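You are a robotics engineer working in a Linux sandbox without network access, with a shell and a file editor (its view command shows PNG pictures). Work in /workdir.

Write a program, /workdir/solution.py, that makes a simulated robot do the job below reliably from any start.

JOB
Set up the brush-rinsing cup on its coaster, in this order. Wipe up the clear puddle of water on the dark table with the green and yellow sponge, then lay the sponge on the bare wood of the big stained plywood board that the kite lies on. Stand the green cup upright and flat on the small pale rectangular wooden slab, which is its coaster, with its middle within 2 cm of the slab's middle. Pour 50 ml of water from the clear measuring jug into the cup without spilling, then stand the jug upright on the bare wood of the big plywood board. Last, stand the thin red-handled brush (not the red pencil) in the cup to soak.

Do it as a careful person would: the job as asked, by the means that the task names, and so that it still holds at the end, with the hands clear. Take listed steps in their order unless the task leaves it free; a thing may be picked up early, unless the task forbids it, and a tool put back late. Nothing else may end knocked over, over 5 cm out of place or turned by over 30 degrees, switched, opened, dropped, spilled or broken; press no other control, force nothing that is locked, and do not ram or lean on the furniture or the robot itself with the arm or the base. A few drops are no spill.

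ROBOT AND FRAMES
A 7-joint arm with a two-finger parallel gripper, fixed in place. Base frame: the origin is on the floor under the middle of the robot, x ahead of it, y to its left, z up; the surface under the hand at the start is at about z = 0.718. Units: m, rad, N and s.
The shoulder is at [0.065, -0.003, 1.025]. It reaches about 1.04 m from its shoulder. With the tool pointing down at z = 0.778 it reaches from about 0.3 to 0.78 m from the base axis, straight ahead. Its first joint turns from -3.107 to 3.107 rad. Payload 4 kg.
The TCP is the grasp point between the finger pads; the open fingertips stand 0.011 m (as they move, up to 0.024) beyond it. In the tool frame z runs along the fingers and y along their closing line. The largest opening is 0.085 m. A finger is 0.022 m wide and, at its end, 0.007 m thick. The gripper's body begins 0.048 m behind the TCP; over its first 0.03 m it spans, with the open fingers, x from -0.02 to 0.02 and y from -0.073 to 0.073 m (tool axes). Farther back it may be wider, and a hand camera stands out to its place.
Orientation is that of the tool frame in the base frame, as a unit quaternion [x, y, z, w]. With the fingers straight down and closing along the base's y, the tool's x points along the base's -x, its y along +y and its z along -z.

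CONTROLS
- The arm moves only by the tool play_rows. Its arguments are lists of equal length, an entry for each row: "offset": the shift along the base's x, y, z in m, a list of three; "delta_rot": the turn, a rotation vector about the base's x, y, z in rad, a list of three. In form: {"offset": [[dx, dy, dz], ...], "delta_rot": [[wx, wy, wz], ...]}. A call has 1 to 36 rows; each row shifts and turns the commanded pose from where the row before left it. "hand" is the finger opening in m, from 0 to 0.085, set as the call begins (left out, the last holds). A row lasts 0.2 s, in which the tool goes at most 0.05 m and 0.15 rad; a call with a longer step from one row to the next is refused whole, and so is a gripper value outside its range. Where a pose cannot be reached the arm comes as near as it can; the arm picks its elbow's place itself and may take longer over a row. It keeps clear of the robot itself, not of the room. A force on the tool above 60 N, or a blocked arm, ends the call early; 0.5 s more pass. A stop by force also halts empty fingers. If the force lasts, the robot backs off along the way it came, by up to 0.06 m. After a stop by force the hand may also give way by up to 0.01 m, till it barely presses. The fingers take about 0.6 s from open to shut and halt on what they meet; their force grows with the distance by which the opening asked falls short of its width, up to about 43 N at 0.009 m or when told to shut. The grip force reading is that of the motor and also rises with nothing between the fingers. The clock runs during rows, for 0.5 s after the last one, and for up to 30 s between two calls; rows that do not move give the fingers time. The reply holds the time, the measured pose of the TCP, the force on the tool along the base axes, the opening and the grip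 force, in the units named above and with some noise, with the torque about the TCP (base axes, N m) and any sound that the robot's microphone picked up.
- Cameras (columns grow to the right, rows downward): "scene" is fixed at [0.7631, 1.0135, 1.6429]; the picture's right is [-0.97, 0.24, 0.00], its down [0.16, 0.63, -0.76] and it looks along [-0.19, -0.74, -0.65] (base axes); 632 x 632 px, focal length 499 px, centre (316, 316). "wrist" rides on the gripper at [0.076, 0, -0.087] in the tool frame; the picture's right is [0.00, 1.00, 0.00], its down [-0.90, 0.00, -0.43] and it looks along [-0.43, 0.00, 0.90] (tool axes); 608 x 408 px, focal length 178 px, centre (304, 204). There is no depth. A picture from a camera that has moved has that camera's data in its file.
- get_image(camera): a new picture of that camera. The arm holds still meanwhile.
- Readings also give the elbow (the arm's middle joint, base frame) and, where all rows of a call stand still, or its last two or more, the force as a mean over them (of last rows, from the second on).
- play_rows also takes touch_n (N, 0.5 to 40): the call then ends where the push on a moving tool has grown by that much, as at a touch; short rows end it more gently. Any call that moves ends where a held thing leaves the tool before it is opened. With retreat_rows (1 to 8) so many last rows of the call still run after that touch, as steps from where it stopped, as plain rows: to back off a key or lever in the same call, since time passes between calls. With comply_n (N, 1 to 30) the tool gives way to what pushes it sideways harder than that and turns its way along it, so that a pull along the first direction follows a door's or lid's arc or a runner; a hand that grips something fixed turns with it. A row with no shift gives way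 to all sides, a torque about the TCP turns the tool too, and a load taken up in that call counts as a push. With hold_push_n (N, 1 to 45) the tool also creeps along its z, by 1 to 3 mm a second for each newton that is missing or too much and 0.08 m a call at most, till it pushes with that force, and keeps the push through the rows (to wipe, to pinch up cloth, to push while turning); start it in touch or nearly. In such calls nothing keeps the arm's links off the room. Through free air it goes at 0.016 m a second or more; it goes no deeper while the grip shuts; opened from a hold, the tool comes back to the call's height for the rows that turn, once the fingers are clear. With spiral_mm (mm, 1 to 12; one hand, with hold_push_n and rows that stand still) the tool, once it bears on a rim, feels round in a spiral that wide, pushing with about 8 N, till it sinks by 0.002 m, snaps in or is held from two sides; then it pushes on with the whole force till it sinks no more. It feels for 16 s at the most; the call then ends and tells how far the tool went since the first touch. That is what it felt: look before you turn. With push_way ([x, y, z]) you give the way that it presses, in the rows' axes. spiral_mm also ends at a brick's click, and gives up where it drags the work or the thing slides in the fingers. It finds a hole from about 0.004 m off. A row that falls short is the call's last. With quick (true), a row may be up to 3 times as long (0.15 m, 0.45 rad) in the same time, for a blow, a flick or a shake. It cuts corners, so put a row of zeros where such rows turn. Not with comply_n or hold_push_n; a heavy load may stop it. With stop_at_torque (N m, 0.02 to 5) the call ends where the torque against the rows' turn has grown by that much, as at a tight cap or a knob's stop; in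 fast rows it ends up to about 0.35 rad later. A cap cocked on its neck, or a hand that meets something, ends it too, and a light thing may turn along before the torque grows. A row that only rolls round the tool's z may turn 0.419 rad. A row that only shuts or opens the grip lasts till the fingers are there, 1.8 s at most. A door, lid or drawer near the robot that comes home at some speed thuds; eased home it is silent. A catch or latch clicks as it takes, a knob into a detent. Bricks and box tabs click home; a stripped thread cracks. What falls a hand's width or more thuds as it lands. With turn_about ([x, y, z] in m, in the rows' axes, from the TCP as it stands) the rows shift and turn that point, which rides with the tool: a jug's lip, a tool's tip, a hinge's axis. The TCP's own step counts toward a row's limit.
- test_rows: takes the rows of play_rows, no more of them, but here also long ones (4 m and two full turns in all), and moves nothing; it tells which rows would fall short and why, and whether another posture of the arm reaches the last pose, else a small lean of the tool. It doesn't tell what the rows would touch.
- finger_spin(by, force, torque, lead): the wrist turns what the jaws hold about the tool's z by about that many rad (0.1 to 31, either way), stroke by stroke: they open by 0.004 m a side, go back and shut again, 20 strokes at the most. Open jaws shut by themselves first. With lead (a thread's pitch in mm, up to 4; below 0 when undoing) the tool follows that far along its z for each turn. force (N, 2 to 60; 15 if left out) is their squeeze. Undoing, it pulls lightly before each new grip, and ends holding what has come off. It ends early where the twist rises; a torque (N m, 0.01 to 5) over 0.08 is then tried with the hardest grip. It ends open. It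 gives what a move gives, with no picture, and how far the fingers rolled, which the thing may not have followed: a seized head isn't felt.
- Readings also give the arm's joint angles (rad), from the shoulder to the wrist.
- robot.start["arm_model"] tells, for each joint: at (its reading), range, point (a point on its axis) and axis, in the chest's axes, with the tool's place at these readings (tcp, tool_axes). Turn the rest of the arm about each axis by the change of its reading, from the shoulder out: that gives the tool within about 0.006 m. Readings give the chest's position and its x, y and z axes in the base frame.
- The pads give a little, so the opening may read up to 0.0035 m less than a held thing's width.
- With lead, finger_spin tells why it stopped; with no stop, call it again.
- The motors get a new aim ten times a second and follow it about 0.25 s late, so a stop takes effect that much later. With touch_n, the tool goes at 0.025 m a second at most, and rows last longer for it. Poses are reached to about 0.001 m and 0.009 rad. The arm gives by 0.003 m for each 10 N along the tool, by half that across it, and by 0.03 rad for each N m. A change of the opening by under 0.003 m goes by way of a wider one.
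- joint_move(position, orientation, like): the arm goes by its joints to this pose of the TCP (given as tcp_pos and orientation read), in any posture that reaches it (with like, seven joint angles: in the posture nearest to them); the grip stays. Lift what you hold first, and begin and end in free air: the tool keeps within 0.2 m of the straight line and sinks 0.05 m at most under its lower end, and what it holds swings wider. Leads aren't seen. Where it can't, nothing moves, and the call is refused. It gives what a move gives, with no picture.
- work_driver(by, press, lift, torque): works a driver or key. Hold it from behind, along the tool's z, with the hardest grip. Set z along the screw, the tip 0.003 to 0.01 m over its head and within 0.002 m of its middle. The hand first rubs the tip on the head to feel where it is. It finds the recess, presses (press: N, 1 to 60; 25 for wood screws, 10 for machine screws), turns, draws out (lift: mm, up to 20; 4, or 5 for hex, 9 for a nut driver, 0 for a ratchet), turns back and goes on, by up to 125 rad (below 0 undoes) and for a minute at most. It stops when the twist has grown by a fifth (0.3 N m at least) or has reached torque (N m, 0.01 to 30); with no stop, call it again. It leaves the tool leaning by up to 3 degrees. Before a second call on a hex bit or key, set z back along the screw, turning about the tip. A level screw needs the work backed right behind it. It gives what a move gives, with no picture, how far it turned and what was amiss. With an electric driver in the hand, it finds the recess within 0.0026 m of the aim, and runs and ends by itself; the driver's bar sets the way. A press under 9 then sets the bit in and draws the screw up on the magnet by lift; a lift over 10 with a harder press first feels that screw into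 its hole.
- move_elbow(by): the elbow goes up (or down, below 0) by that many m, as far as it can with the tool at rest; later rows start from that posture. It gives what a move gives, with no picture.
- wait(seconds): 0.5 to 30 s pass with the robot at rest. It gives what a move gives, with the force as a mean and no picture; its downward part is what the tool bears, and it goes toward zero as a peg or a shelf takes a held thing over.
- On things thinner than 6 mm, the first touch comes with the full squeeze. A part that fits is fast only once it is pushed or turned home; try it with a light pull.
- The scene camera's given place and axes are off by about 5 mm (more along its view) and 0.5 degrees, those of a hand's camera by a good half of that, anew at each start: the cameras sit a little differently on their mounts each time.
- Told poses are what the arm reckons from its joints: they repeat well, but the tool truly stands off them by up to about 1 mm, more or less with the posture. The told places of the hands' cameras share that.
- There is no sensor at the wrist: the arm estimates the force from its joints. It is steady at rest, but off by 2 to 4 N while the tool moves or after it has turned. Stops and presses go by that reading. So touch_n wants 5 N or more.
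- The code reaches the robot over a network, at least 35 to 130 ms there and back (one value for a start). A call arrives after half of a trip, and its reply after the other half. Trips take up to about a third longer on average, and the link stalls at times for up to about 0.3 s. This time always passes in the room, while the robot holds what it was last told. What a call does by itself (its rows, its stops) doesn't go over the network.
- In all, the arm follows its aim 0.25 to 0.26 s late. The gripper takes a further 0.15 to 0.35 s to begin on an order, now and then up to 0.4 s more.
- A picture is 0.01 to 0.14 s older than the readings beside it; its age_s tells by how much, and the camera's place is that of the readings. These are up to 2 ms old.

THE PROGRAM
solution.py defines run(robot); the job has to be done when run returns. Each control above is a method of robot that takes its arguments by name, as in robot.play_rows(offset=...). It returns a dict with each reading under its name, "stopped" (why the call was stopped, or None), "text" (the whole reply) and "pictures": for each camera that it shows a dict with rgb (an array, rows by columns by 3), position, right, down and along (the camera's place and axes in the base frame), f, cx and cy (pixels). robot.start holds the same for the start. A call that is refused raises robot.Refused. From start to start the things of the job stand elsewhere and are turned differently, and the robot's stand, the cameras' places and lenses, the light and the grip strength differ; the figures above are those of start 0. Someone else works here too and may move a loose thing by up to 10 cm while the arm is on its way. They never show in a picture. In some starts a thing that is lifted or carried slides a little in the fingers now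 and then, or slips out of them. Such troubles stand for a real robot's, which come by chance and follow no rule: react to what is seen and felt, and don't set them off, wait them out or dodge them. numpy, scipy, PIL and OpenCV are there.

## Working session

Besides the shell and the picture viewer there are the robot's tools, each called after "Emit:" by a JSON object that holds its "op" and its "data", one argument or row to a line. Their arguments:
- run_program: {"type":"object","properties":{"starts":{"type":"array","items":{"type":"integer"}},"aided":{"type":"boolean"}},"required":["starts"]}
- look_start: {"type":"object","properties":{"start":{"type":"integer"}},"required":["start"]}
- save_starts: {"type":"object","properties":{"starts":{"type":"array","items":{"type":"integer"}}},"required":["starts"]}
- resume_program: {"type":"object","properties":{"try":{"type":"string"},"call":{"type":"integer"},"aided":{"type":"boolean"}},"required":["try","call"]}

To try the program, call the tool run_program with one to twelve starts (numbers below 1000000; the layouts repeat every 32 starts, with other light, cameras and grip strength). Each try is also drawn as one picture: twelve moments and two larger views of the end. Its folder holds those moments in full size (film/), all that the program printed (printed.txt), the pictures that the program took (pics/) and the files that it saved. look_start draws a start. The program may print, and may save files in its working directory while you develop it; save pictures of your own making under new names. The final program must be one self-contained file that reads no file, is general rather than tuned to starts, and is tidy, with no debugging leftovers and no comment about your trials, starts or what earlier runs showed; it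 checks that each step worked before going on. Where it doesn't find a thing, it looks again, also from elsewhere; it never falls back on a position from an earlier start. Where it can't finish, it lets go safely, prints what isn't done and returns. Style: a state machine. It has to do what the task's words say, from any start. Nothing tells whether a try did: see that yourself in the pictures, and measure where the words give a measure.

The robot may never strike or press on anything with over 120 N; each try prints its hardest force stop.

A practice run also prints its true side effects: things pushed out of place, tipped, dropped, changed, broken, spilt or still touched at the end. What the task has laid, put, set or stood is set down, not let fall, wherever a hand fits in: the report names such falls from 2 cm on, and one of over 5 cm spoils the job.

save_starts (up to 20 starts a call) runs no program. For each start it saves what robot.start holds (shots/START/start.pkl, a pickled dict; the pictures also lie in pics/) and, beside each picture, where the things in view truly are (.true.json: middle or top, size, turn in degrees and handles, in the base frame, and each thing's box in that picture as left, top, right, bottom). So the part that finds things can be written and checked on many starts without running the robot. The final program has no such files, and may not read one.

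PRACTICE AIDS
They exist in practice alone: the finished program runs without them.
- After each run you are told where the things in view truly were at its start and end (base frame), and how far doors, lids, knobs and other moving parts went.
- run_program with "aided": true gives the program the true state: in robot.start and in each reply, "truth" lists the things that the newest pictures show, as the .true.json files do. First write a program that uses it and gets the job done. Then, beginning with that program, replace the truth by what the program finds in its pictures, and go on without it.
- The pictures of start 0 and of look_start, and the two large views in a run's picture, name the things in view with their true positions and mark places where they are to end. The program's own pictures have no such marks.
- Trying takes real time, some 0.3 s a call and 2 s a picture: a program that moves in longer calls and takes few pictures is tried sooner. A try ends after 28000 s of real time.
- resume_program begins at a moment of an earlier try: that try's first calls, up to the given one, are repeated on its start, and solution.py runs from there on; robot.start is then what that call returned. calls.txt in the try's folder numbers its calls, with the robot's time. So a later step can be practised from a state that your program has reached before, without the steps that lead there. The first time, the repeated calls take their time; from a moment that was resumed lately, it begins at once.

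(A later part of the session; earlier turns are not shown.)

View /workdir/dev/a.png

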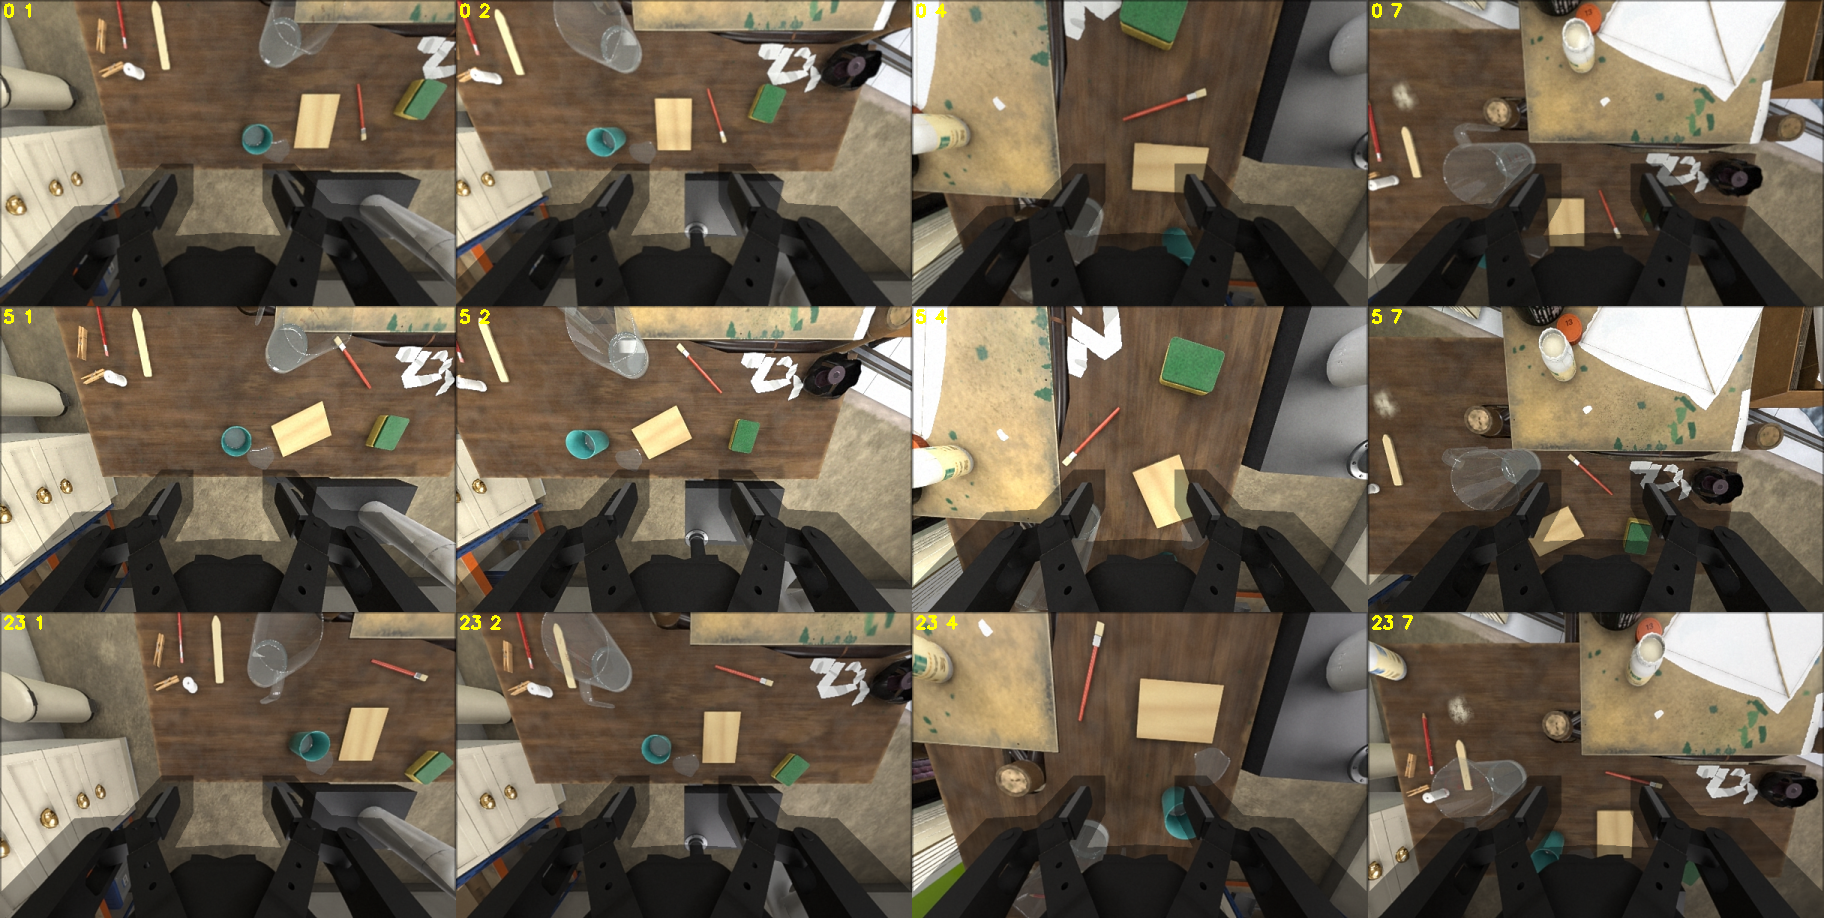

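```bash
cd /workdir; ls; ls dev dev/parts runs; cat dev/parts/00_head.py dev/parts/05_const.py dev/parts/07_dbg.py dev/parts/10_geometry.py dev/parts/20_camera.py
```

```text
dev
pics
runs
shots
solution.py
start0
dev:
a.png
base0.py
build.sh
common.py
exp1.py
exp2.py
exp3.py
g1.py
g2.py
g3.py
g4.py
kin0.py
m4.npy
parts
s0.png
s1.png
s2.png
s3.png
sol.py
w0.png
w1.png
w2.png
w3.png

dev/parts:
00_head.py
05_const.py
07_dbg.py
10_geometry.py
20_camera.py
22_edges.py
40_arm.py

runs:
003_start0
004_start1
005_start1
006_start1
007_start0
007_start13
007_start15
007_start17
007_start20
007_start23
007_start26
007_start28
007_start3
007_start5
007_start7
007_start9
"""Wipes up the puddle and sets up the brush-rinsing cup on its coaster."""

import cv2
import numpy as np
from scipy import ndimage, optimize
from scipy.spatial.transform import Rotation

UP = np.array([0.0, 0.0, 1.0])
TABLE_Z = 0.718

AREA_LOW, AREA_HIGH = (0.12, -0.52), (0.92, 0.92)
WIDEST = 0.085
MOUNT_SPREAD = np.array([0.003, 0.003, 0.004, 0.006, 0.006, 0.006])
FINGER_OUTLINE_OPEN = np.array([[0.26, 0.08], [0.50, 0.08], [0.78, 0.38], [1.15, 0.40], [1.85, 1.10], [1.85, 1.3], [0.0, 1.3], [0.0, 0.60], [0.40, 0.62], [0.26, 0.36]])
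FINGER_OUTLINE_SHUT = np.array([[0.0, 0.02], [0.14, 0.02], [0.26, 0.22], [0.60, 0.33], [1.60, 1.00], [1.85, 1.3], [0.0, 1.3], [0.0, 0.60], [0.0, 0.62], [0.0, 0.36]])
def DBG(*a): print(*a)
_PICS=[]
def DBG_PIC(arm):
    import json
    _PICS.append(dict(gap=arm.gap,mount=list(arm.mount),p=list(arm.pose.p),R=arm.pose.R.tolist(),t=arm.reading['t'])); json.dump(_PICS,open('picmeta.json','w'))
    print('   pic',len(_PICS)-1)
def DBG_READING(arm,opt):
    l=arm.reading
    extra={k:v for k,v in l.items() if k not in ('t','tcp_pos','contact_force','ft_torque','finger_gap','finger_force','joint angles','stopped','text','pictures','truth','arm_model','elbow','chest position','chest axes','orientation',"joints allow a turn about the tool's z of",'mean force')}
    print('     .',l['t'],l['tcp_pos'],'F',l['contact_force'],'g',l['finger_gap'],l['finger_force'],'q',np.round(l['joint angles'],1).tolist(),opt or '',str(extra)[:150].replace("the force on the tool changed by as much as was asked; the commanded pose now lies on the row's line, as far along as the tool go",'touch') if extra else '')

# ---------------------------------------------------------------- geometry

def unit(v):
    v = np.asarray(v, float)
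    return v / np.linalg.norm(v, axis=-1, keepdims=True)


def turn(vector):
    return Rotation.from_rotvec(vector).as_matrix()


def turn_between(start, end):
    return Rotation.from_matrix(end @ start.T).as_rotvec()


def wrap(angle):
    return (angle + np.pi) % (2 * np.pi) - np.pi


def heading(angle):
    return np.array([np.cos(angle), np.sin(angle), 0.0])


def bearing(v):
    return float(np.arctan2(v[1], v[0]))


def at_height(p, z):
    return np.array([p[0], p[1], z], float)


def apart(a, b):
    return float(np.hypot(a[0] - b[0], a[1] - b[1]))


def tool_axes(yaw, lean=0.0):
    """Fingers down with the camera's side toward yaw; lean points the fingers toward yaw."""
    return turn(yaw * UP) @ np.diag([1.0, -1.0, -1.0]) @ turn([0, lean, 0])


def circle(radius, z, count=72):
    a = np.linspace(0, 2 * np.pi, count, endpoint=False)
    return np.c_[radius * np.cos(a), radius * np.sin(a), np.full(count, z)]


class Pose:
    """A rigid placement: origin p, and axes as the columns of R."""

    def __init__(self, p, R=None):
        self.p = np.array(p, float)
        self.R = np.eye(3) if R is None else np.array(R, float)

    def __matmul__(self, other):
        return Pose(self.p + self.R @ other.p, self.R @ other.R)

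    def __call__(self, points):
        return np.asarray(points, float) @ self.R.T + self.p

    def inverse(self):
        return Pose(-self.R.T @ self.p, self.R.T)

    def shifted(self, by):
        return Pose(self.p + by, self.R)

    def raised_to(self, z):
        return Pose(at_height(self.p, z), self.R)

    def nudged(self, step):
        """Shifted and turned by six small numbers, in its own axes."""
        return self @ Pose(step[:3], turn(step[3:]))

    def toward(self, other, share):
        return Pose(self.p + share * (other.p - self.p),
                    turn(share * turn_between(self.R, other.R)) @ self.R)

    def gap_to(self, other):
        return np.linalg.norm(other.p - self.p), np.linalg.norm(turn_between(self.R, other.R))

    @property
    def yaw(self):
        return bearing(self.R[:, 0])

    @property
    def tilt(self):
        return float(np.arccos(np.clip(self.R[2, 2], -1, 1)))


def standing(p, z, yaw=0.0):
    return Pose(at_height(p, z), turn(yaw * UP))


# ---------------------------------------------------------------- pictures

class Grid:
    """A level raster in the base frame; rows run along x, columns along y."""

    def __init__(self, low, high, step):
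        self.low, self.step = np.array(low[:2], float), step
        self.x, self.y = np.meshgrid(np.arange(low[0], high[0], step),
                                     np.arange(low[1], high[1], step), indexing="ij")

    @classmethod
    def around(cls, p, half, step):
        return cls(np.asarray(p[:2]) - half, np.asarray(p[:2]) + half, step)

    def points(self, z):
        return np.dstack([self.x, self.y, np.full_like(self.x, z)])

    def places(self, mask):
        return np.c_[self.x[mask], self.y[mask]]

    def distance_to(self, p):
        return np.hypot(self.x - p[0], self.y - p[1])

    def read(self, layer, points, outside=0.0):
        cells = (np.asarray(points)[..., :2] - self.low) / self.step
        return ndimage.map_coordinates(layer.astype(np.float32), np.moveaxis(cells, -1, 0),
                                       order=1, cval=outside)


def sample(image, uv):
    uv = np.asarray(uv, np.float32)
    flat = uv.reshape(-1, uv.shape[-2], 2)
    out = cv2.remap(image, flat, None, cv2.INTER_LINEAR, borderMode=cv2.BORDER_CONSTANT)
    return out.reshape(uv.shape[:-1] + image.shape[2:])


def blur(image, sigma):
    return cv2.GaussianBlur(image.astype(np.float32), (0, 0), sigma)


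def disc(radius):
    size = 2 * int(round(radius)) + 1
    return cv2.getStructuringElement(cv2.MORPH_ELLIPSE, (size, size))


def morph(mask, operation, radius):
    return cv2.morphologyEx(mask.astype(np.uint8), operation, disc(radius)) > 0


def blobs(mask, least):
    labels, count = ndimage.label(mask)
    sizes = np.bincount(labels.ravel())
    return [labels == i for i in np.argsort(-sizes) if i and sizes[i] >= least]


class View:
    """One picture with the place of its camera."""

    def __init__(self, picture, mount=None, gap=None):
        self.rgb = np.asarray(picture["rgb"], np.float32)
        axes = np.c_[picture["right"], picture["down"], picture["along"]]
        self.told = Pose(picture["position"], Rotation.from_matrix(axes).as_matrix())
        self.pose = self.told if mount is None else self.told.nudged(mount)
        self.f = float(picture["f"])
        self.centre = np.array([picture["cx"], picture["cy"]]) - 0.5
        self.open = np.zeros(self.rgb.shape[:2], np.float32)
        self.open[2:-2, 2:-2] = 1
        if gap is not None:
            self.hide_fingers(gap)

    def hide_fingers(self, gap):
        share = np.clip(gap / WIDEST, 0, 1)
        outline = share * FINGER_OUTLINE_OPEN + (1 - share) * FINGER_OUTLINE_SHUT
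        for side in (-1, 1):
            corners = outline * [side, 1] * self.f + self.centre
            cv2.fillPoly(self.open, [np.round(corners).astype(np.int32)], 0)

    def project(self, points):
        local = (np.asarray(points, float) - self.pose.p) @ self.pose.R
        depth = local[..., 2:]
        uv = self.f * local[..., :2] / np.maximum(depth, 1e-3) + self.centre
        return np.where(depth > 1e-3, np.clip(uv, -9e3, 9e3), -9e3)

    def on_level(self, uv, z):
        """The points at height z that these pixels show."""
        xy = (np.asarray(uv, float) - self.centre) / self.f
        rays = np.concatenate([xy, np.ones_like(xy[..., :1])], -1) @ self.pose.R.T
        return self.pose.p + rays * (z - self.pose.p[2]) / np.minimum(rays[..., 2:], -1e-6)

    def shows(self, uv):
        return sample(self.open, uv) > 0.99

    def plan(self, grid, z):
        """The picture laid onto the level z, and the cells of the grid that it covers."""
        uv = self.project(grid.points(z))
        return sample(self.rgb, uv), self.shows(uv)


def table_matches(first, second, grid):
    """Pixel pairs that show the same spot of the table, each with how firmly it is fixed."""
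    half, search = 16, 10
    layers, covered = [], True
    for view in (first, second):
        rgb, seen = view.plan(grid, TABLE_Z)
        grey = np.log(rgb.mean(-1) + 20)
        layers.append(blur(grey, 1.0) - blur(grey, 5.0))
        covered = covered & seen & (grid.distance_to(view.pose.p) < 0.45)
    room = ndimage.minimum_filter(covered, 2 * (half + search) + 1, mode="constant")
    matches = []
    for i, j in 14 * np.argwhere(room[::14, ::14]):
        wide = half + search
        patch = layers[0][i - half:i + half + 1, j - half:j + half + 1]
        score = cv2.matchTemplate(layers[1][i - wide:i + wide + 1, j - wide:j + wide + 1],
                                  patch, cv2.TM_CCOEFF_NORMED)
        a, b = np.unravel_index(score.argmax(), score.shape)
        if score[a, b] < 0.8 or min(a, b) == 0 or max(a, b) == 2 * search:
            continue
        s = score[a - 1:a + 2, b - 1:b + 2].astype(float)
        mixed = (s[0, 2] + s[2, 0] - s[0, 0] - s[2, 2]) / 4
        bend = np.array([[2 * s[1, 1] - s[0, 1] - s[2, 1], mixed],
                         [mixed, 2 * s[1, 1] - s[1, 0] - s[1, 2]]])
        if np.linalg.eigvalsh(bend)[0] < 0.01:
            continue
        peak = np.linalg.solve(bend, [(s[2, 1] - s[0, 1]) / 2, (s[1, 2] - s[1, 0]) / 2])
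        spot = np.array([grid.x[i, j], grid.y[i, j], TABLE_Z])
        shift = np.r_[(peak + [a - search, b - search]) * grid.step, 0]
        matches.append((first.project(spot), second.project(spot + shift),
                        np.linalg.cholesky(bend / np.trace(bend)).T))
    return [np.array(column) for column in zip(*matches)]


def fit_mount(views):
    """How the hand camera sits on its mount: the step that makes its views of the table agree."""
    grid = Grid(AREA_LOW, AREA_HIGH, 0.002)
    pairs = [(a, b, table_matches(a, b, grid)) for k, a in enumerate(views) for b in views[:k]]
    pairs = [pair for pair in pairs if pair[2]]

    def misfit(mount):
        for view in views:
            view.pose = view.told.nudged(mount)
        errors = [mount / MOUNT_SPREAD]
        for a, b, (uv_a, uv_b, firmness) in pairs:
            error = (a.on_level(uv_a, TABLE_Z) - b.on_level(uv_b, TABLE_Z))[:, :2]
            errors.append(np.einsum("nij,nj->ni", firmness, error).ravel() / 0.0004)
        return np.concatenate(errors)

    mount = np.zeros(6)
    for loss in ("soft_l1", "cauchy"):
        mount = optimize.least_squares(misfit, mount, loss=loss, x_scale=MOUNT_SPREAD).x
    e = misfit(mount)
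    DBG("mount", np.round(mount * 1000, 2), len(e), np.median(np.abs(e)))
    return mount
```

```bash
cd /workdir; cat dev/parts/22_edges.py dev/parts/40_arm.py dev/common.py
```

```text
def paleness(rgb):
    """Rises where clear plastic or water veils the brown wood, whatever the light."""
    return np.log((rgb[..., 2] + 8) / (rgb[..., 0] + 8))


def tealness(rgb):
    return (rgb[..., 1] + rgb[..., 2]) / 2 - rgb[..., 0]


def brightness(rgb):
    return np.log(rgb.mean(-1) + 20)


def ring_outline(view, points):
    """A closed curve in the picture: its pixels and outward normals."""
    uv = view.project(points)
    tangent = unit(np.roll(uv, -1, 0) - np.roll(uv, 1, 0) + 1e-9)
    normal = np.c_[tangent[:, 1], -tangent[:, 0]]
    return uv, normal * np.sign(np.sum(normal * (uv - uv.mean(0))))


def hull_outline(view, points):
    """The silhouette of a convex body in the picture: its pixels and outward normals."""
    uv = view.project(points)
    normal = circle(1, 0, 90)[:, :2]
    return uv[np.argmax(normal @ uv.T, 1)], normal


class Edge:
    """What an outline looks like in a picture: a fall from inside to outside, or a bright line."""

    STEP = 0.25

    def __init__(self, view, layer, contrast, line=False):
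        self.view, self.layer, self.contrast, self.line = view, layer, contrast, line

    def response(self, uv, normal, reach):
        """Offsets along the normals, and how strong the edge is there (1 is just enough)."""
        offsets = np.arange(-reach - 5, reach + 5.01, self.STEP)
        spots = uv[:, None] + offsets[:, None] * normal[:, None]
        along = (normal[:, ::-1] * [1, -1])[:, None]
        profile = np.mean([sample(self.layer, spots + k * along) for k in (-1.2, 0, 1.2)], 0)
        order = 2 if self.line else 1
        sigma = (1.0 if self.line else 0.8) / self.STEP
        strength = -ndimage.gaussian_filter1d(profile - profile.mean(1, keepdims=True), sigma,
                                              axis=1, order=order) / self.STEP ** order
        strength *= ndimage.minimum_filter1d(self.view.shows(spots), 13, axis=1)
        inner = np.abs(offsets) <= reach
        return offsets[inner], strength[:, inner] / self.contrast

    def find(self, uv, normal, reach):
        """Where the edge runs near the outline, and which of those places count."""
        offsets, strength = self.response(uv, normal, reach)
        best = np.argmax(strength * (1 - 0.4 * (offsets / reach) ** 2), 1)
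        best, rows = np.clip(best, 1, len(offsets) - 2), np.arange(len(uv))
        left, peak, right = (strength[rows, best + k] for k in (-1, 0, 1))
        fine = np.clip((right - left) / np.maximum(2 * (2 * peak - left - right), 1e-6), -2, 2)
        return uv + (offsets[best] + fine * self.STEP)[:, None] * normal, peak > 1


def fit_outlines(edges, outlines, guess, spread, reaches=(8, 5, 3, 2)):
    """Tunes a model until its outlines lie on their edges.

    outlines(values) gives pixels, normals and perhaps a mask of usable points for each edge.
    Returns the values and, for each edge, the share of its points that agree.
    """
    guess, spread = np.array(guess, float), np.array(spread, float)
    values = guess
    for reach in reaches:
        targets = []
        for edge, (uv, normal, *usable) in zip(edges, outlines(values)):
            found, counts = edge.find(uv, normal, reach)
            targets.append((found, normal, counts & usable[0] if usable else counts))

        def offsets(v):
            return [np.sum((outline[0] - found) * normal, 1) * counts
                    for outline, (found, normal, counts) in zip(outlines(v), targets)]

        def misfit(step):
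            return np.concatenate(offsets(guess + step * spread) + [0.3 * step])

        step = optimize.least_squares(misfit, (values - guess) / spread, loss="cauchy",
                                      f_scale=0.2 * reach, max_nfev=20).x
        values = guess + step * spread
    return values, [np.mean((np.abs(e) < 1.0) & t[2]) for e, t in zip(offsets(values), targets)]


# ---------------------------------------------------------------- arm

class Trouble(Exception):
    """A step did not go as it should."""


class Kinematics:
    """The arm's joints, for telling beforehand which ways it can go."""

    MARGIN = 0.10

    def __init__(self, start):
        model = start["arm_model"]
        chest = Pose(start["chest position"], np.transpose(start["chest axes"]))
        self.rest = np.array(model["at"])
        self.low, self.high = np.transpose(model["range"]) + [[self.MARGIN], [-self.MARGIN]]
        self.low[3] += 0.15
        self.points = chest(model["point"])
        self.axes = unit(model["axis"]) @ chest.R.T
        self.crosses = [np.cross(np.eye(3), axis) for axis in self.axes]
        self.tool = chest @ Pose(model["tcp"], np.transpose(model["tool_axes"]))
        self.pivot = at_height(self.points[0], 0)

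    def forward(self, joints):
        R, shift, points, axes = np.eye(3), np.zeros(3), [], []
        for point, axis, K, a in zip(self.points, self.axes, self.crosses, joints - self.rest):
            points.append(R @ point + shift)
            axes.append(R @ axis)
            R = R @ (np.eye(3) + np.sin(a) * K + (1 - np.cos(a)) * K @ K)
            shift = points[-1] - R @ point
        return Pose(shift, R) @ self.tool, np.array(points), np.array(axes)

    def first_guess(self, goal):
        wrist = goal([0, 0, -0.31]) - self.pivot
        joints = np.array([bearing(wrist), 0.6, 0.0, 1.4, 0.0, 1.1, 0.0])
        M = self.forward(joints)[0].R.T @ goal.R
        joints[6] = -np.arctan2(M[1, 0] - M[0, 1], M[0, 0] + M[1, 1])
        return joints

    def solve(self, goal, near=None):
        """Joint angles for a pose, or None where the arm doesn't get there."""
        joints = self.first_guess(goal) if near is None else np.array(near, float)
        for _ in range(25):
            joints = np.clip(joints, self.low, self.high)
            pose, points, axes = self.forward(joints)
            error = np.r_[goal.p - pose.p, 0.3 * turn_between(pose.R, goal.R)]
            if np.linalg.norm(error) < 5e-4:
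                return joints
            J = np.vstack([np.cross(axes, pose.p - points).T, 0.3 * axes.T])
            for _ in range(2):
                step = J.T @ np.linalg.solve(J @ J.T + 1e-4 * np.eye(6), error)
                stuck = np.where(step < 0, joints <= self.low, joints >= self.high)
                if not stuck.any():
                    break
                J[:, stuck] = 0
            joints = joints + step * min(1.0, 0.3 / (np.abs(step).max() + 1e-9))
        return None

    def trace(self, poses, joints=None):
        """The joint angles along a list of poses, or None where one is out of reach."""
        chain = []
        for pose in poses:
            solved = self.solve(pose, joints)
            if solved is None or (chain and np.abs(solved - joints).max() > 1.0):
                return None
            joints = solved
            chain.append(joints)
        return np.array(chain)

    def strain(self, chain):
        """Grows as the joints near their ends or the wrist nears being straight."""
        room = np.minimum(chain - self.low, self.high - chain).min()
        return max(0.0, 0.35 - room) + max(0.0, 0.45 - np.abs(chain[:, 5]).min())

    def polar(self, pose):
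        """Bearing, reach, height, yaw against the bearing, and the lean's two parts."""
        offset = pose.p - self.pivot
        axis = np.cross(-UP, pose.R[:, 2])
        lean = axis * np.arccos(np.clip(-pose.R[2, 2], -1, 1)) / max(np.linalg.norm(axis), 1e-9)
        yaw = bearing((turn(-lean) @ pose.R)[:, 0])
        return np.r_[bearing(offset), np.hypot(*offset[:2]), offset[2],
                     wrap(yaw - bearing(offset)), (turn(-yaw * UP) @ lean)[:2]]

    def swing(self, start, goal):
        """Poses that lead round the robot's stand, with the wrist turning the way it can."""
        a, b = self.polar(start), self.polar(goal)
        count = int(np.abs((b - a) * [10, 15, 15, 4, 6, 6]).max()) + 2
        poses = []
        for side, reach, z, yaw, *lean in np.linspace(a, b, count)[1:]:
            R = turn((side + yaw) * UP) @ turn([*lean, 0]) @ tool_axes(0)
            poses.append(Pose(self.pivot + reach * heading(side) + z * UP, R))
        return poses


class Arm:
    """Moves the robot and keeps its newest readings."""

    ROW_TIME, MOST_ROWS = 0.2, 36

    def __init__(self, robot):
        self.robot = robot
        self.reading = robot.start
        self.kinematics = Kinematics(robot.start)
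        self.mount = np.zeros(6)

    @property
    def pose(self):
        return Pose(self.reading["tcp_pos"],
                    Rotation.from_quat(self.reading["orientation"]).as_matrix())

    @property
    def joints(self):
        return np.array(self.reading["joint angles"])

    @property
    def gap(self):
        return self.reading["finger_gap"]

    def play(self, poses, **options):
        """One call with a row for each pose. Tells whether it ran to its end."""
        steps = list(zip([self.pose] + poses, poses))
        self.reading = self.robot.play_rows(
            offset=[(b.p - a.p).tolist() for a, b in steps],
            delta_rot=[turn_between(a.R, b.R).tolist() for a, b in steps], **options)
        DBG_READING(self, options)
        return not self.reading["stopped"]

    def follow(self, poses, speed=0.2, spin=0.6, **options):
        """Goes through the poses, easing in and out. Tells whether it got through unstopped."""
        way = [self.pose] + list(poses)
        lengths = np.array([a.gap_to(b) for a, b in zip(way, way[1:])])
        clock = np.r_[0, np.cumsum((lengths / [speed, spin]).max(1) / self.ROW_TIME + 1e-6)]
        ramp = 0 if options.keys() & {"touch_n", "hold_push_n"} else 3
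        calls = int(np.ceil(clock[-1] / (self.MOST_ROWS - ramp)))
        rows = np.arange(int(np.ceil(clock[-1] / calls)) + ramp)
        paces = np.minimum(np.minimum(rows, rows[::-1]), ramp) + 1.0
        for call in range(calls):
            times = clock[-1] * (call + np.cumsum(paces) / paces.sum()) / calls
            places = np.interp(times, clock, np.arange(len(way)))
            legs = np.minimum(places.astype(int), len(way) - 2)
            if not self.play([way[i].toward(way[i + 1], s - i) for i, s in zip(legs, places)],
                             **options):
                return False
        return True

    def move(self, poses, **options):
        """Like follow, for ways that should be free."""
        if not self.follow(poses, **options):
            raise Trouble("the arm was stopped: " + self.reading["stopped"])
        distance, angle = self.pose.gap_to(poses[-1])
        if distance > 0.008 or angle > 0.06:
            raise Trouble("the arm fell short of its aim")

    def grip(self, opening):
        self.play([self.pose], hand=float(np.clip(opening, 0, WIDEST)))
        return self.gap

    def wait(self, seconds):
        self.reading = self.robot.wait(seconds=seconds)
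        DBG_READING(self, "wait")

    def look(self):
        picture = self.robot.get_image(camera="wrist")["pictures"]["wrist"]
        DBG_PIC(self)
        return View(picture, self.mount, self.gap)

    def look_from_afar(self):
        DBG_PIC(self)
        return View(self.robot.get_image(camera="scene")["pictures"]["scene"])

import pickle, json, numpy as np, cv2
def load(s):
    d=pickle.load(open(f'/workdir/shots/{s}/start.pkl','rb'))
    t={}
    for c in ('wrist','scene'):
        for th in json.load(open(f'/workdir/shots/{s}/pics/000_{c}.true.json'))['things']:
            t.setdefault(th['name'],th)
    return d,t
def save(n,im): cv2.imwrite('/workdir/dev/'+n,im[...,::-1] if im.ndim==3 else im)
def tile(ims,nc):
    ims=list(ims)
    while len(ims)%nc: ims.append(np.zeros_like(ims[0]))
    return np.vstack([np.hstack(ims[i:i+nc]) for i in range(0,len(ims),nc)])
import glob,os
def pics(run,cam=None):
    out=[]
    d=rundir(run)
    for f in sorted(glob.glob(d+'/pics/*.png')):
        if cam and cam not in os.path.basename(f): continue
        p=json.load(open(f[:-4]+'.json'))
        for k in ('position','right','down','along'): p[k]=np.array(p[k])
        p['rgb']=cv2.imread(f)[...,::-1].copy(); p['name']=os.path.basename(f)[:-4]
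        out.append(p)
    return out
def views(run):
    import sol
    d=rundir(run)
    meta=json.load(open(d+'/picmeta.json')); P=pics(run); P=P[len(P)-len(meta):]
    m=np.array(meta[-1]['mount']); out=[]
    for p,x in zip(P,meta):
        v=sol.View(p,m,x['gap']) if 'wrist' in p['name'] else sol.View(p)
        v.tool=sol.Pose(x['p'],x['R']); v.gap=x['gap']; v.wrist='wrist' in p['name']; out.append(v)
    return out
def lab(im,t):
    im=np.ascontiguousarray(np.clip(im,0,255).astype(np.uint8)); cv2.putText(im,str(t),(3,16),0,0.55,(255,255,0),2); return im
def sheet(run,idx,nc=3,sc=1.0,crop=None):
    V=views(run); ims=[]
    for i in idx:
        im=V[i].rgb
        if im.shape[0]!=408: im=cv2.copyMakeBorder(cv2.resize(im,(408,408)),0,0,100,100,0)
        if crop: im=im[crop[1]:crop[3],crop[0]:crop[2]]
        ims.append(lab(cv2.resize(im,None,fx=sc,fy=sc,interpolation=cv2.INTER_CUBIC if sc>1 else cv2.INTER_AREA),i))
    save('a.png',tile(ims,nc))
def overlay(v,outs,size=440,pad=12,t=''):
    uv=np.vstack([o[0] for o in outs]); lo=np.maximum(uv.min(0)-pad,0); hi=np.minimum(uv.max(0)+pad,v.rgb.shape[1::-1]); s=size/(hi-lo).max()
    im=cv2.warpAffine(v.rgb,np.array([[s,0,-s*lo[0]],[0,s,-s*lo[1]]]),(size,size),flags=cv2.INTER_CUBIC); im=lab(im*1.25,t)
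    for o,c in zip(outs,[(255,0,0),(255,255,0),(255,0,255),(0,0,255)]*3):
        for p in (o[0] if len(o)<3 else o[0][o[2]]): cv2.circle(im,tuple(np.round((p-lo)*s*16).astype(int).tolist()),14,c,-1,cv2.LINE_AA,4)
    return im

def rundir(run):
    return f'/workdir/runs/{run[0]:03d}_start{run[1]}' if isinstance(run,tuple) else glob.glob(f'/workdir/runs/{run:03d}_*')[0]
S7=[0,3,5,7,9,13,15,17,23,26,28]
```

```bash
cd /workdir; cat dev/exp1.py dev/exp3.py dev/g2.py dev/g3.py dev/g4.py
```

```text
def truth(r): return {x['name']:x for x in r['truth']}
def run(robot):
    a=Arm(robot); K=a.kinematics; T=truth(robot.start)
    by=T['plywood work board']['top'][1]
    def tr(n): print('TRUE',truth(a.reading).get(n))
    def go(goal,z=0.95,**k):
        if a.pose.p[2]<z: a.move([a.pose.raised_to(z)],**k)
        a.move(K.swing(a.pose,goal.raised_to(max(z,goal.p[2])))+[goal],**k)
    views=[View(robot.start['pictures']['wrist'],gap=0.085)]
    for p,y in (([0.33,by+0.5,1.0],0),([0.5,by+0.15,0.98],1.57),([0.4,by+0.0,0.88],-0.6)):
        go(Pose(p,tool_axes(y,0.2))); views.append(a.look())
    a.mount=fit_mount(views)
    s=T['sponge']; k=np.array(s['corners']); e=k[1]-k[0]; e2=k[2]-k[1]
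    if np.linalg.norm(e2[:2])>np.linalg.norm(e[:2]): e=e2
    if e[0]<0: e=-e
    g=Pose(at_height(s['centre'],TABLE_Z+0.019+0.012),tool_axes(bearing(e)))
    go(g.shifted(0.06*UP),0.85); a.look(); a.move([g],speed=0.08); a.grip(0.054); a.grip(0.048); a.look()
    pud=np.array([0.235,by+0.345,0.80])
    go(Pose(pud,tool_axes(2.0)),0.9); a.look(); tr('sponge')
    a.move([a.pose.raised_to(0.76)]); a.follow([a.pose.raised_to(0.74)],speed=0.01,touch_n=6); a.look(); a.look_from_afar(); a.wait(2); a.look(); tr('sponge')
    z=a.pose.p[2]
    a.move([Pose(at_height(pud,0.83)-0.07*heading(0.6),tool_axes(0.6))]); a.look()
    a.move([Pose(at_height(pud,0.83),tool_axes(2.0)),Pose(at_height(pud,z-0.001),tool_axes(2.0))])
    c=a.pose
    a.follow([c.shifted(0.015*heading(t)) for t in np.linspace(0,6.3,9)],speed=0.04); a.look(); tr('sponge')
    a.move([a.pose.raised_to(0.83),Pose(at_height(pud,0.83)-0.07*heading(0.6),tool_axes(0.6))]); a.look()
    go(Pose([0.68,by+0.03,0.77],tool_axes(0)),0.92); a.follow([a.pose.raised_to(0.74)],speed=0.02,touch_n=6); a.grip(0.085); a.move([a.pose.raised_to(0.85)]); a.look(); tr('sponge')
    c=T['rinse cup']['centre']; g=Pose(at_height(c,0.803-0.018),tool_axes(0.3))
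    go(g.shifted(0.05*UP)); a.look(); a.follow([g],speed=0.025,touch_n=8); a.grip(0.069); a.look()
    sl=T['dye sample board']['centre']
    go(Pose(at_height(sl,0.81),g.R),0.815,speed=0.08); a.look(); tr('rinse cup'); a.follow([a.pose.raised_to(0.785)],speed=0.015,touch_n=6); a.grip(0.085); a.move([a.pose.raised_to(0.86)],speed=0.06); a.look(); tr('rinse cup')
    cup=np.array(truth(a.reading)['rinse cup']['centre'])
    j=T['measuring jug']; J=standing(j['centre'],TABLE_Z,np.radians(j['yaw'])+np.pi)@Pose([0.016,0,0])
    G=Pose([-0.094,0,0.122],tool_axes(0,0.75))
    g=J@G; pre=g@Pose([0,0,-0.07])
    go(pre); a.grip(0.05); a.look(); a.follow([g],speed=0.025,touch_n=8); a.look(); a.grip(0.0); a.look(); tr('measuring jug')
    a.move([a.pose.shifted(0.02*UP)],speed=0.04); a.look(); tr('measuring jug'); a.wait(3); a.look(); tr('measuring jug')
    LIP=np.array([0.0705,0,0.145])
    def pour(d,th):
        R=turn(d*UP)@turn([0,th,0]); h=np.interp(np.degrees(th),[0,20,40,55,70,90],[0.16,0.155,0.085,0.045,0.018,0.012])
        lip=at_height(cup,0.812+h)-0.012*heading(d)
        return Pose(lip-R@LIP,R)@G
    a.move([a.pose.raised_to(pour(0,0).p[2])],speed=0.08)
    best=[]
    for d in np.radians(np.arange(-180,180,15)):
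        ch=K.trace(K.swing(a.pose,pour(d,0))+[pour(d,t) for t in np.radians(np.arange(0,91,10))],a.joints)
        print(round(np.degrees(d)),None if ch is None else round(K.strain(ch[-10:]),2))
        if ch is not None: best.append((K.strain(ch[-10:])+0.02*abs(wrap(d-J.yaw)),d))
    d=min(best)[1]
    a.move(K.swing(a.pose,pour(d,0)),speed=0.1,spin=0.4); a.look(); tr('measuring jug')
    a.move([pour(d,t) for t in np.radians(np.arange(0,61,5))],speed=0.08,spin=0.2); a.look(); tr('measuring jug')
    for t in (64,67,70,71,72,73,74,75,76,77,78,79,80):
        print('tilt',t); a.move([pour(d,np.radians(t))],speed=0.05,spin=0.05); a.look(); a.wait(2); a.look(); tr('measuring jug')
    a.look_from_afar()
    a.move([pour(d,t) for t in np.radians(np.arange(75,-1,-5))],speed=0.08,spin=0.2); a.look(); tr('measuring jug')
    g=standing([0.69,by+0.235],0.72,0.3)@G
    go(g.shifted(0.02*UP),speed=0.1,spin=0.4); a.follow([g.shifted(-0.01*UP)],speed=0.015,touch_n=6); a.look(); tr('measuring jug'); a.grip(0.05); a.move([a.pose@Pose([0,0,-0.08])],speed=0.06); a.look(); tr('measuring jug')
    b=T['glue brush']; yaw=np.radians(b['yaw']); lean=0.45
    R=tool_axes(yaw,lean); corner=np.array([-0.011,0,0.024])
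    g=Pose(at_height(b['centre'],TABLE_Z+0.0008)-0.035*heading(yaw)-R@corner,R)
    go(g.shifted(0.04*UP)); a.grip(0.028); a.look(); a.follow([g.shifted(-0.004*UP)],speed=0.02,touch_n=6); a.play([a.pose.shifted(0.0012*UP)]); a.grip(0); a.look()
    a.move([a.pose.shifted(0.05*UP)],speed=0.06); a.look(); tr('glue brush')
    B=g.inverse()@standing(b['centre'],0.7215,yaw)@Pose([0.0865,0,0])
    y=-1.8
    goal=Pose(at_height(cup,0.83),turn(y*UP)@turn([0,np.radians(75),0]))@B.inverse()
    go(goal,0.96); a.look(); tr('glue brush')
    a.move([a.pose.shifted(-(0.83-0.735)*UP)],speed=0.05); a.look(); tr('glue brush'); a.grip(0.012); a.look(); a.grip(0.04); a.look(); tr('glue brush')
    a.move([a.pose@Pose([0,0,-0.08])]); a.look(); tr('glue brush')
def run(robot):
    a=Arm(robot); K=a.kinematics
    global DBG_READING
    DBG_READING=lambda *a:None
    for p,y,l in (([0.32,0.52,1.05],0,.15),([0.33,0.22,1.06],0,.15),([0.33,-0.12,1.06],0,.15),([0.42,0.2,0.91],-1.5,.2),([0.35,0.12,0.91],0,.2),([0.42,0.2,0.91],1.6,.2),([0.58,0.16,1.0],0,.3)):
        a.move(K.swing(a.pose,Pose(p,tool_axes(y,l))),speed=0.24,spin=0.7); robot.get_image(camera='wrist')
from common import *
from sol import *
P=pics(4,'wrist'); m=np.load('m4.npy'); V=[View(p,m,0.085) for p in P]
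np.set_printoptions(precision=4,suppress=True)
# cup body
idx=[7,10,11,12,13,14,15,16,17,18]
def body(x): return np.vstack([circle(x[2],x[4],180),circle(x[3],0.002,180)])+[x[0],x[1],TABLE_Z]
x,s=fit_outlines([Edge(V[i],tealness(V[i].rgb),5) for i in idx],lambda x:[hull_outline(V[i],body(x)) for i in idx],[.32,.35,.038,.031,.085],[.01]*5)
print('cup',x,np.round(s,2)); cx=x
idx=[14,15,16,17]
f=lambda x:circle(x[2],x[3])+[x[0],x[1],TABLE_Z]
r,s=fit_outlines([Edge(V[i],brightness(V[i].rgb),0.02,True) for i in idx],lambda x:[ring_outline(V[i],f(x)) for i in idx],[*cx[:2],.037,.085],[.01]*4,(3,2,2)); print('rim ridge',r,np.round(s,2))
def vis(v,pts):
    top=v.on_level(v.project(pts),TABLE_Z+0.085); return np.hypot(*(top[:,:2]-cx[:2]).T)<0.033
idx=[6,7,10,11,14,15,16,17]
w,s=fit_outlines([Edge(V[i],-tealness(V[i].rgb),2) for i in idx],lambda x:[(*ring_outline(V[i],f(x)),vis(V[i],f(x))) for i in idx],[*cx[:2],.031,.025],[.01]*4); print('water',w,np.round(s,2))
for i in idx:
    print(i,fit_outlines([Edge(V[i],-tealness(V[i].rgb),2)],lambda x:[(*ring_outline(V[i],f([*w[:3],x[0]])),vis(V[i],f([*w[:3],x[0]])))],[.025],[.01])[0],end=' ')
ims=[overlay(V[i],[hull_outline(V[i],body(cx)),(*ring_outline(V[i],f(w)),vis(V[i],f(w)))]) for i in (14,15,17,18)]
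a=np.linspace(-np.pi,np.pi,180,endpoint=False)
def rim(x):
    b=np.interp(np.abs(a),np.radians([0,4,8,12,16,22,28,36,44,54]),[*x[5:14],0]); r=x[3]+b
    return standing(x[:2],TABLE_Z,x[2])(np.c_[r*np.cos(a),r*np.sin(a),x[4]+x[14]*b])
idx=[6,7,8,9,10,11]
x,s=fit_outlines([Edge(V[i],brightness(V[i].rgb),0.008,True) for i in idx],lambda x:[ring_outline(V[i],rim(x)) for i in idx],[.3804,.508,np.radians(85),.059,.145,.011,.0105,.009,.007,.005,.003,.002,.001,0,0],[.01,.01,.1]+[.003]*11+[.3],(4,3,2,2))
print('\njug',x,np.degrees(x[2]),np.round(s,2)); jx=x
idx=[7,8,9,10,12,13,14,15,16,17,18]
def base(x): return circle(x[0],x[1])+[*jx[:2],TABLE_Z]
def near(v,p): return (p[:,:2]-jx[:2])@unit(v.pose.p[:2]-jx[:2])>0.02
b,s=fit_outlines([Edge(V[i],paleness(V[i].rgb),0.02) for i in idx],lambda x:[(*ring_outline(V[i],base(x)),near(V[i],base(x))) for i in idx],[.051,.002],[.01]*2,(4,3,2)); print('base',b,np.round(s,2))
idx=[6,7,8,9,10,11,12,13,14,15,16,17,18]
jw,s=fit_outlines([Edge(V[i],paleness(V[i].rgb),0.015) for i in idx],lambda x:[(*ring_outline(V[i],base(x)),(base(x)[:,:2]-jx[:2])@unit(V[i].pose.p[:2]-jx[:2])<(0 if i!=6 else 1)) for i in idx],[.05,.02],[.01]*2,(4,3,2)); print('jugwater',jw,np.round(s,2))
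ims+=[overlay(V[i],[ring_outline(V[i],rim(jx)[::3]),ring_outline(V[i],base(b)[::2]),ring_outline(V[i],base(jw)[::2])]) for i in (6,9,13,17)]
V5=views(5)
for v in (V[2],V[3],V[6],V5[0]): ims.append(cv2.resize(np.repeat(np.clip((blur(paleness(v.rgb),0.7)+0.75)*300,0,255).astype(np.uint8)[:300,154:454,None],3,2),(440,440)))
save('a.png',tile(ims,4))
from common import *
from sol import *
import sys
np.set_printoptions(precision=1,suppress=True)
a=np.linspace(-np.pi,np.pi,120,endpoint=False)
b=np.interp(np.abs(a),np.radians([0,4,8,12,16,22,28,36,44]),[.0113,.0109,.009,.0069,.0048,.0023,.0009,.0004,0]); r=.0588+b
RIM=np.c_[r*np.cos(a),r*np.sin(a),0*a+.1446]
def inhand(v,G):
    e=Edge(v,brightness(v.rgb),0.008,True)
    ax=np.array([[0,1,0],[-.9035,0,-.4286],[-.4286,0,.9035]]).T
    tool=v.told@Pose([0.076,0,-0.087],ax).inverse()
    out=lambda x:[ring_outline(v,(tool.nudged(x)@G.inverse())(RIM))]
    best=None
    for p in np.radians(np.arange(-6,40,4)):
        x,s=fit_outlines([e],out,[0,0,0,0,-p,0],[.01,.002,.01,.03,.2,.03],(12,8,5,3,2))
        if best is None or s[0]>best[0]: best=s[0],x
    return best
if __name__=='__main__':
  G=Pose([-0.094,0,0.122],tool_axes(0,0.75))
  for run,idx in ((5,[19,20,21,22,23,29,49,51]),(6,[0,1,2,5,6,7,12,24,48])):
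    V=views(run)
    for i in idx:
        s,x=inhand(V[i],G); print(run,i,round(s,2),x[:3]*1000,np.degrees(x[3:]))
from common import *
from sol import *
V=views(5); P=pics(5,'wrist'); s=View(P[0],gap=0.085)
fit_mount([s]+V[:3]); fit_mount([s]+V[:4]); fit_mount([s]+V[:4]+[V[13],V[16],V[54]])
def level(v,c,z0):
    def body(x): return np.vstack([circle(.0393,.0847,180),circle(.032,0.002,180)])+[x[0],x[1],z0]
    x,s=fit_outlines([Edge(v,tealness(v.rgb),5)],lambda x:[hull_outline(v,body(x))],c,[.01]*2)
    f=lambda h:circle(.0308+.074*h[0],h[0])+[x[0],x[1],z0]
    def vis(pts):
        top=v.on_level(v.project(pts),z0+0.085); return np.hypot(*(top[:,:2]-x).T)<0.033
    w,s2=fit_outlines([Edge(v,-paleness(v.rgb),0.03)],lambda h:[(*ring_outline(v,f(h)),vis(f(h)))],[.04],[.03],(20,8,3,2))
    h=w[0]; vol=np.pi*((.0308+.074*h)**3-(.0308+.074*.003)**3)/(3*.074)*1e6
    return x.round(4),round(h,4),round(vol,1),np.round(s+s2,2)
print(level(V[13],[.32,.35],.718),level(V[16],[.35,.15],.727),level(V[57],[.35,.15],.727),sep='\n')
V=views(6)
for i in (0,1,6): print(level(V[i],[.35,.15],.727))
```

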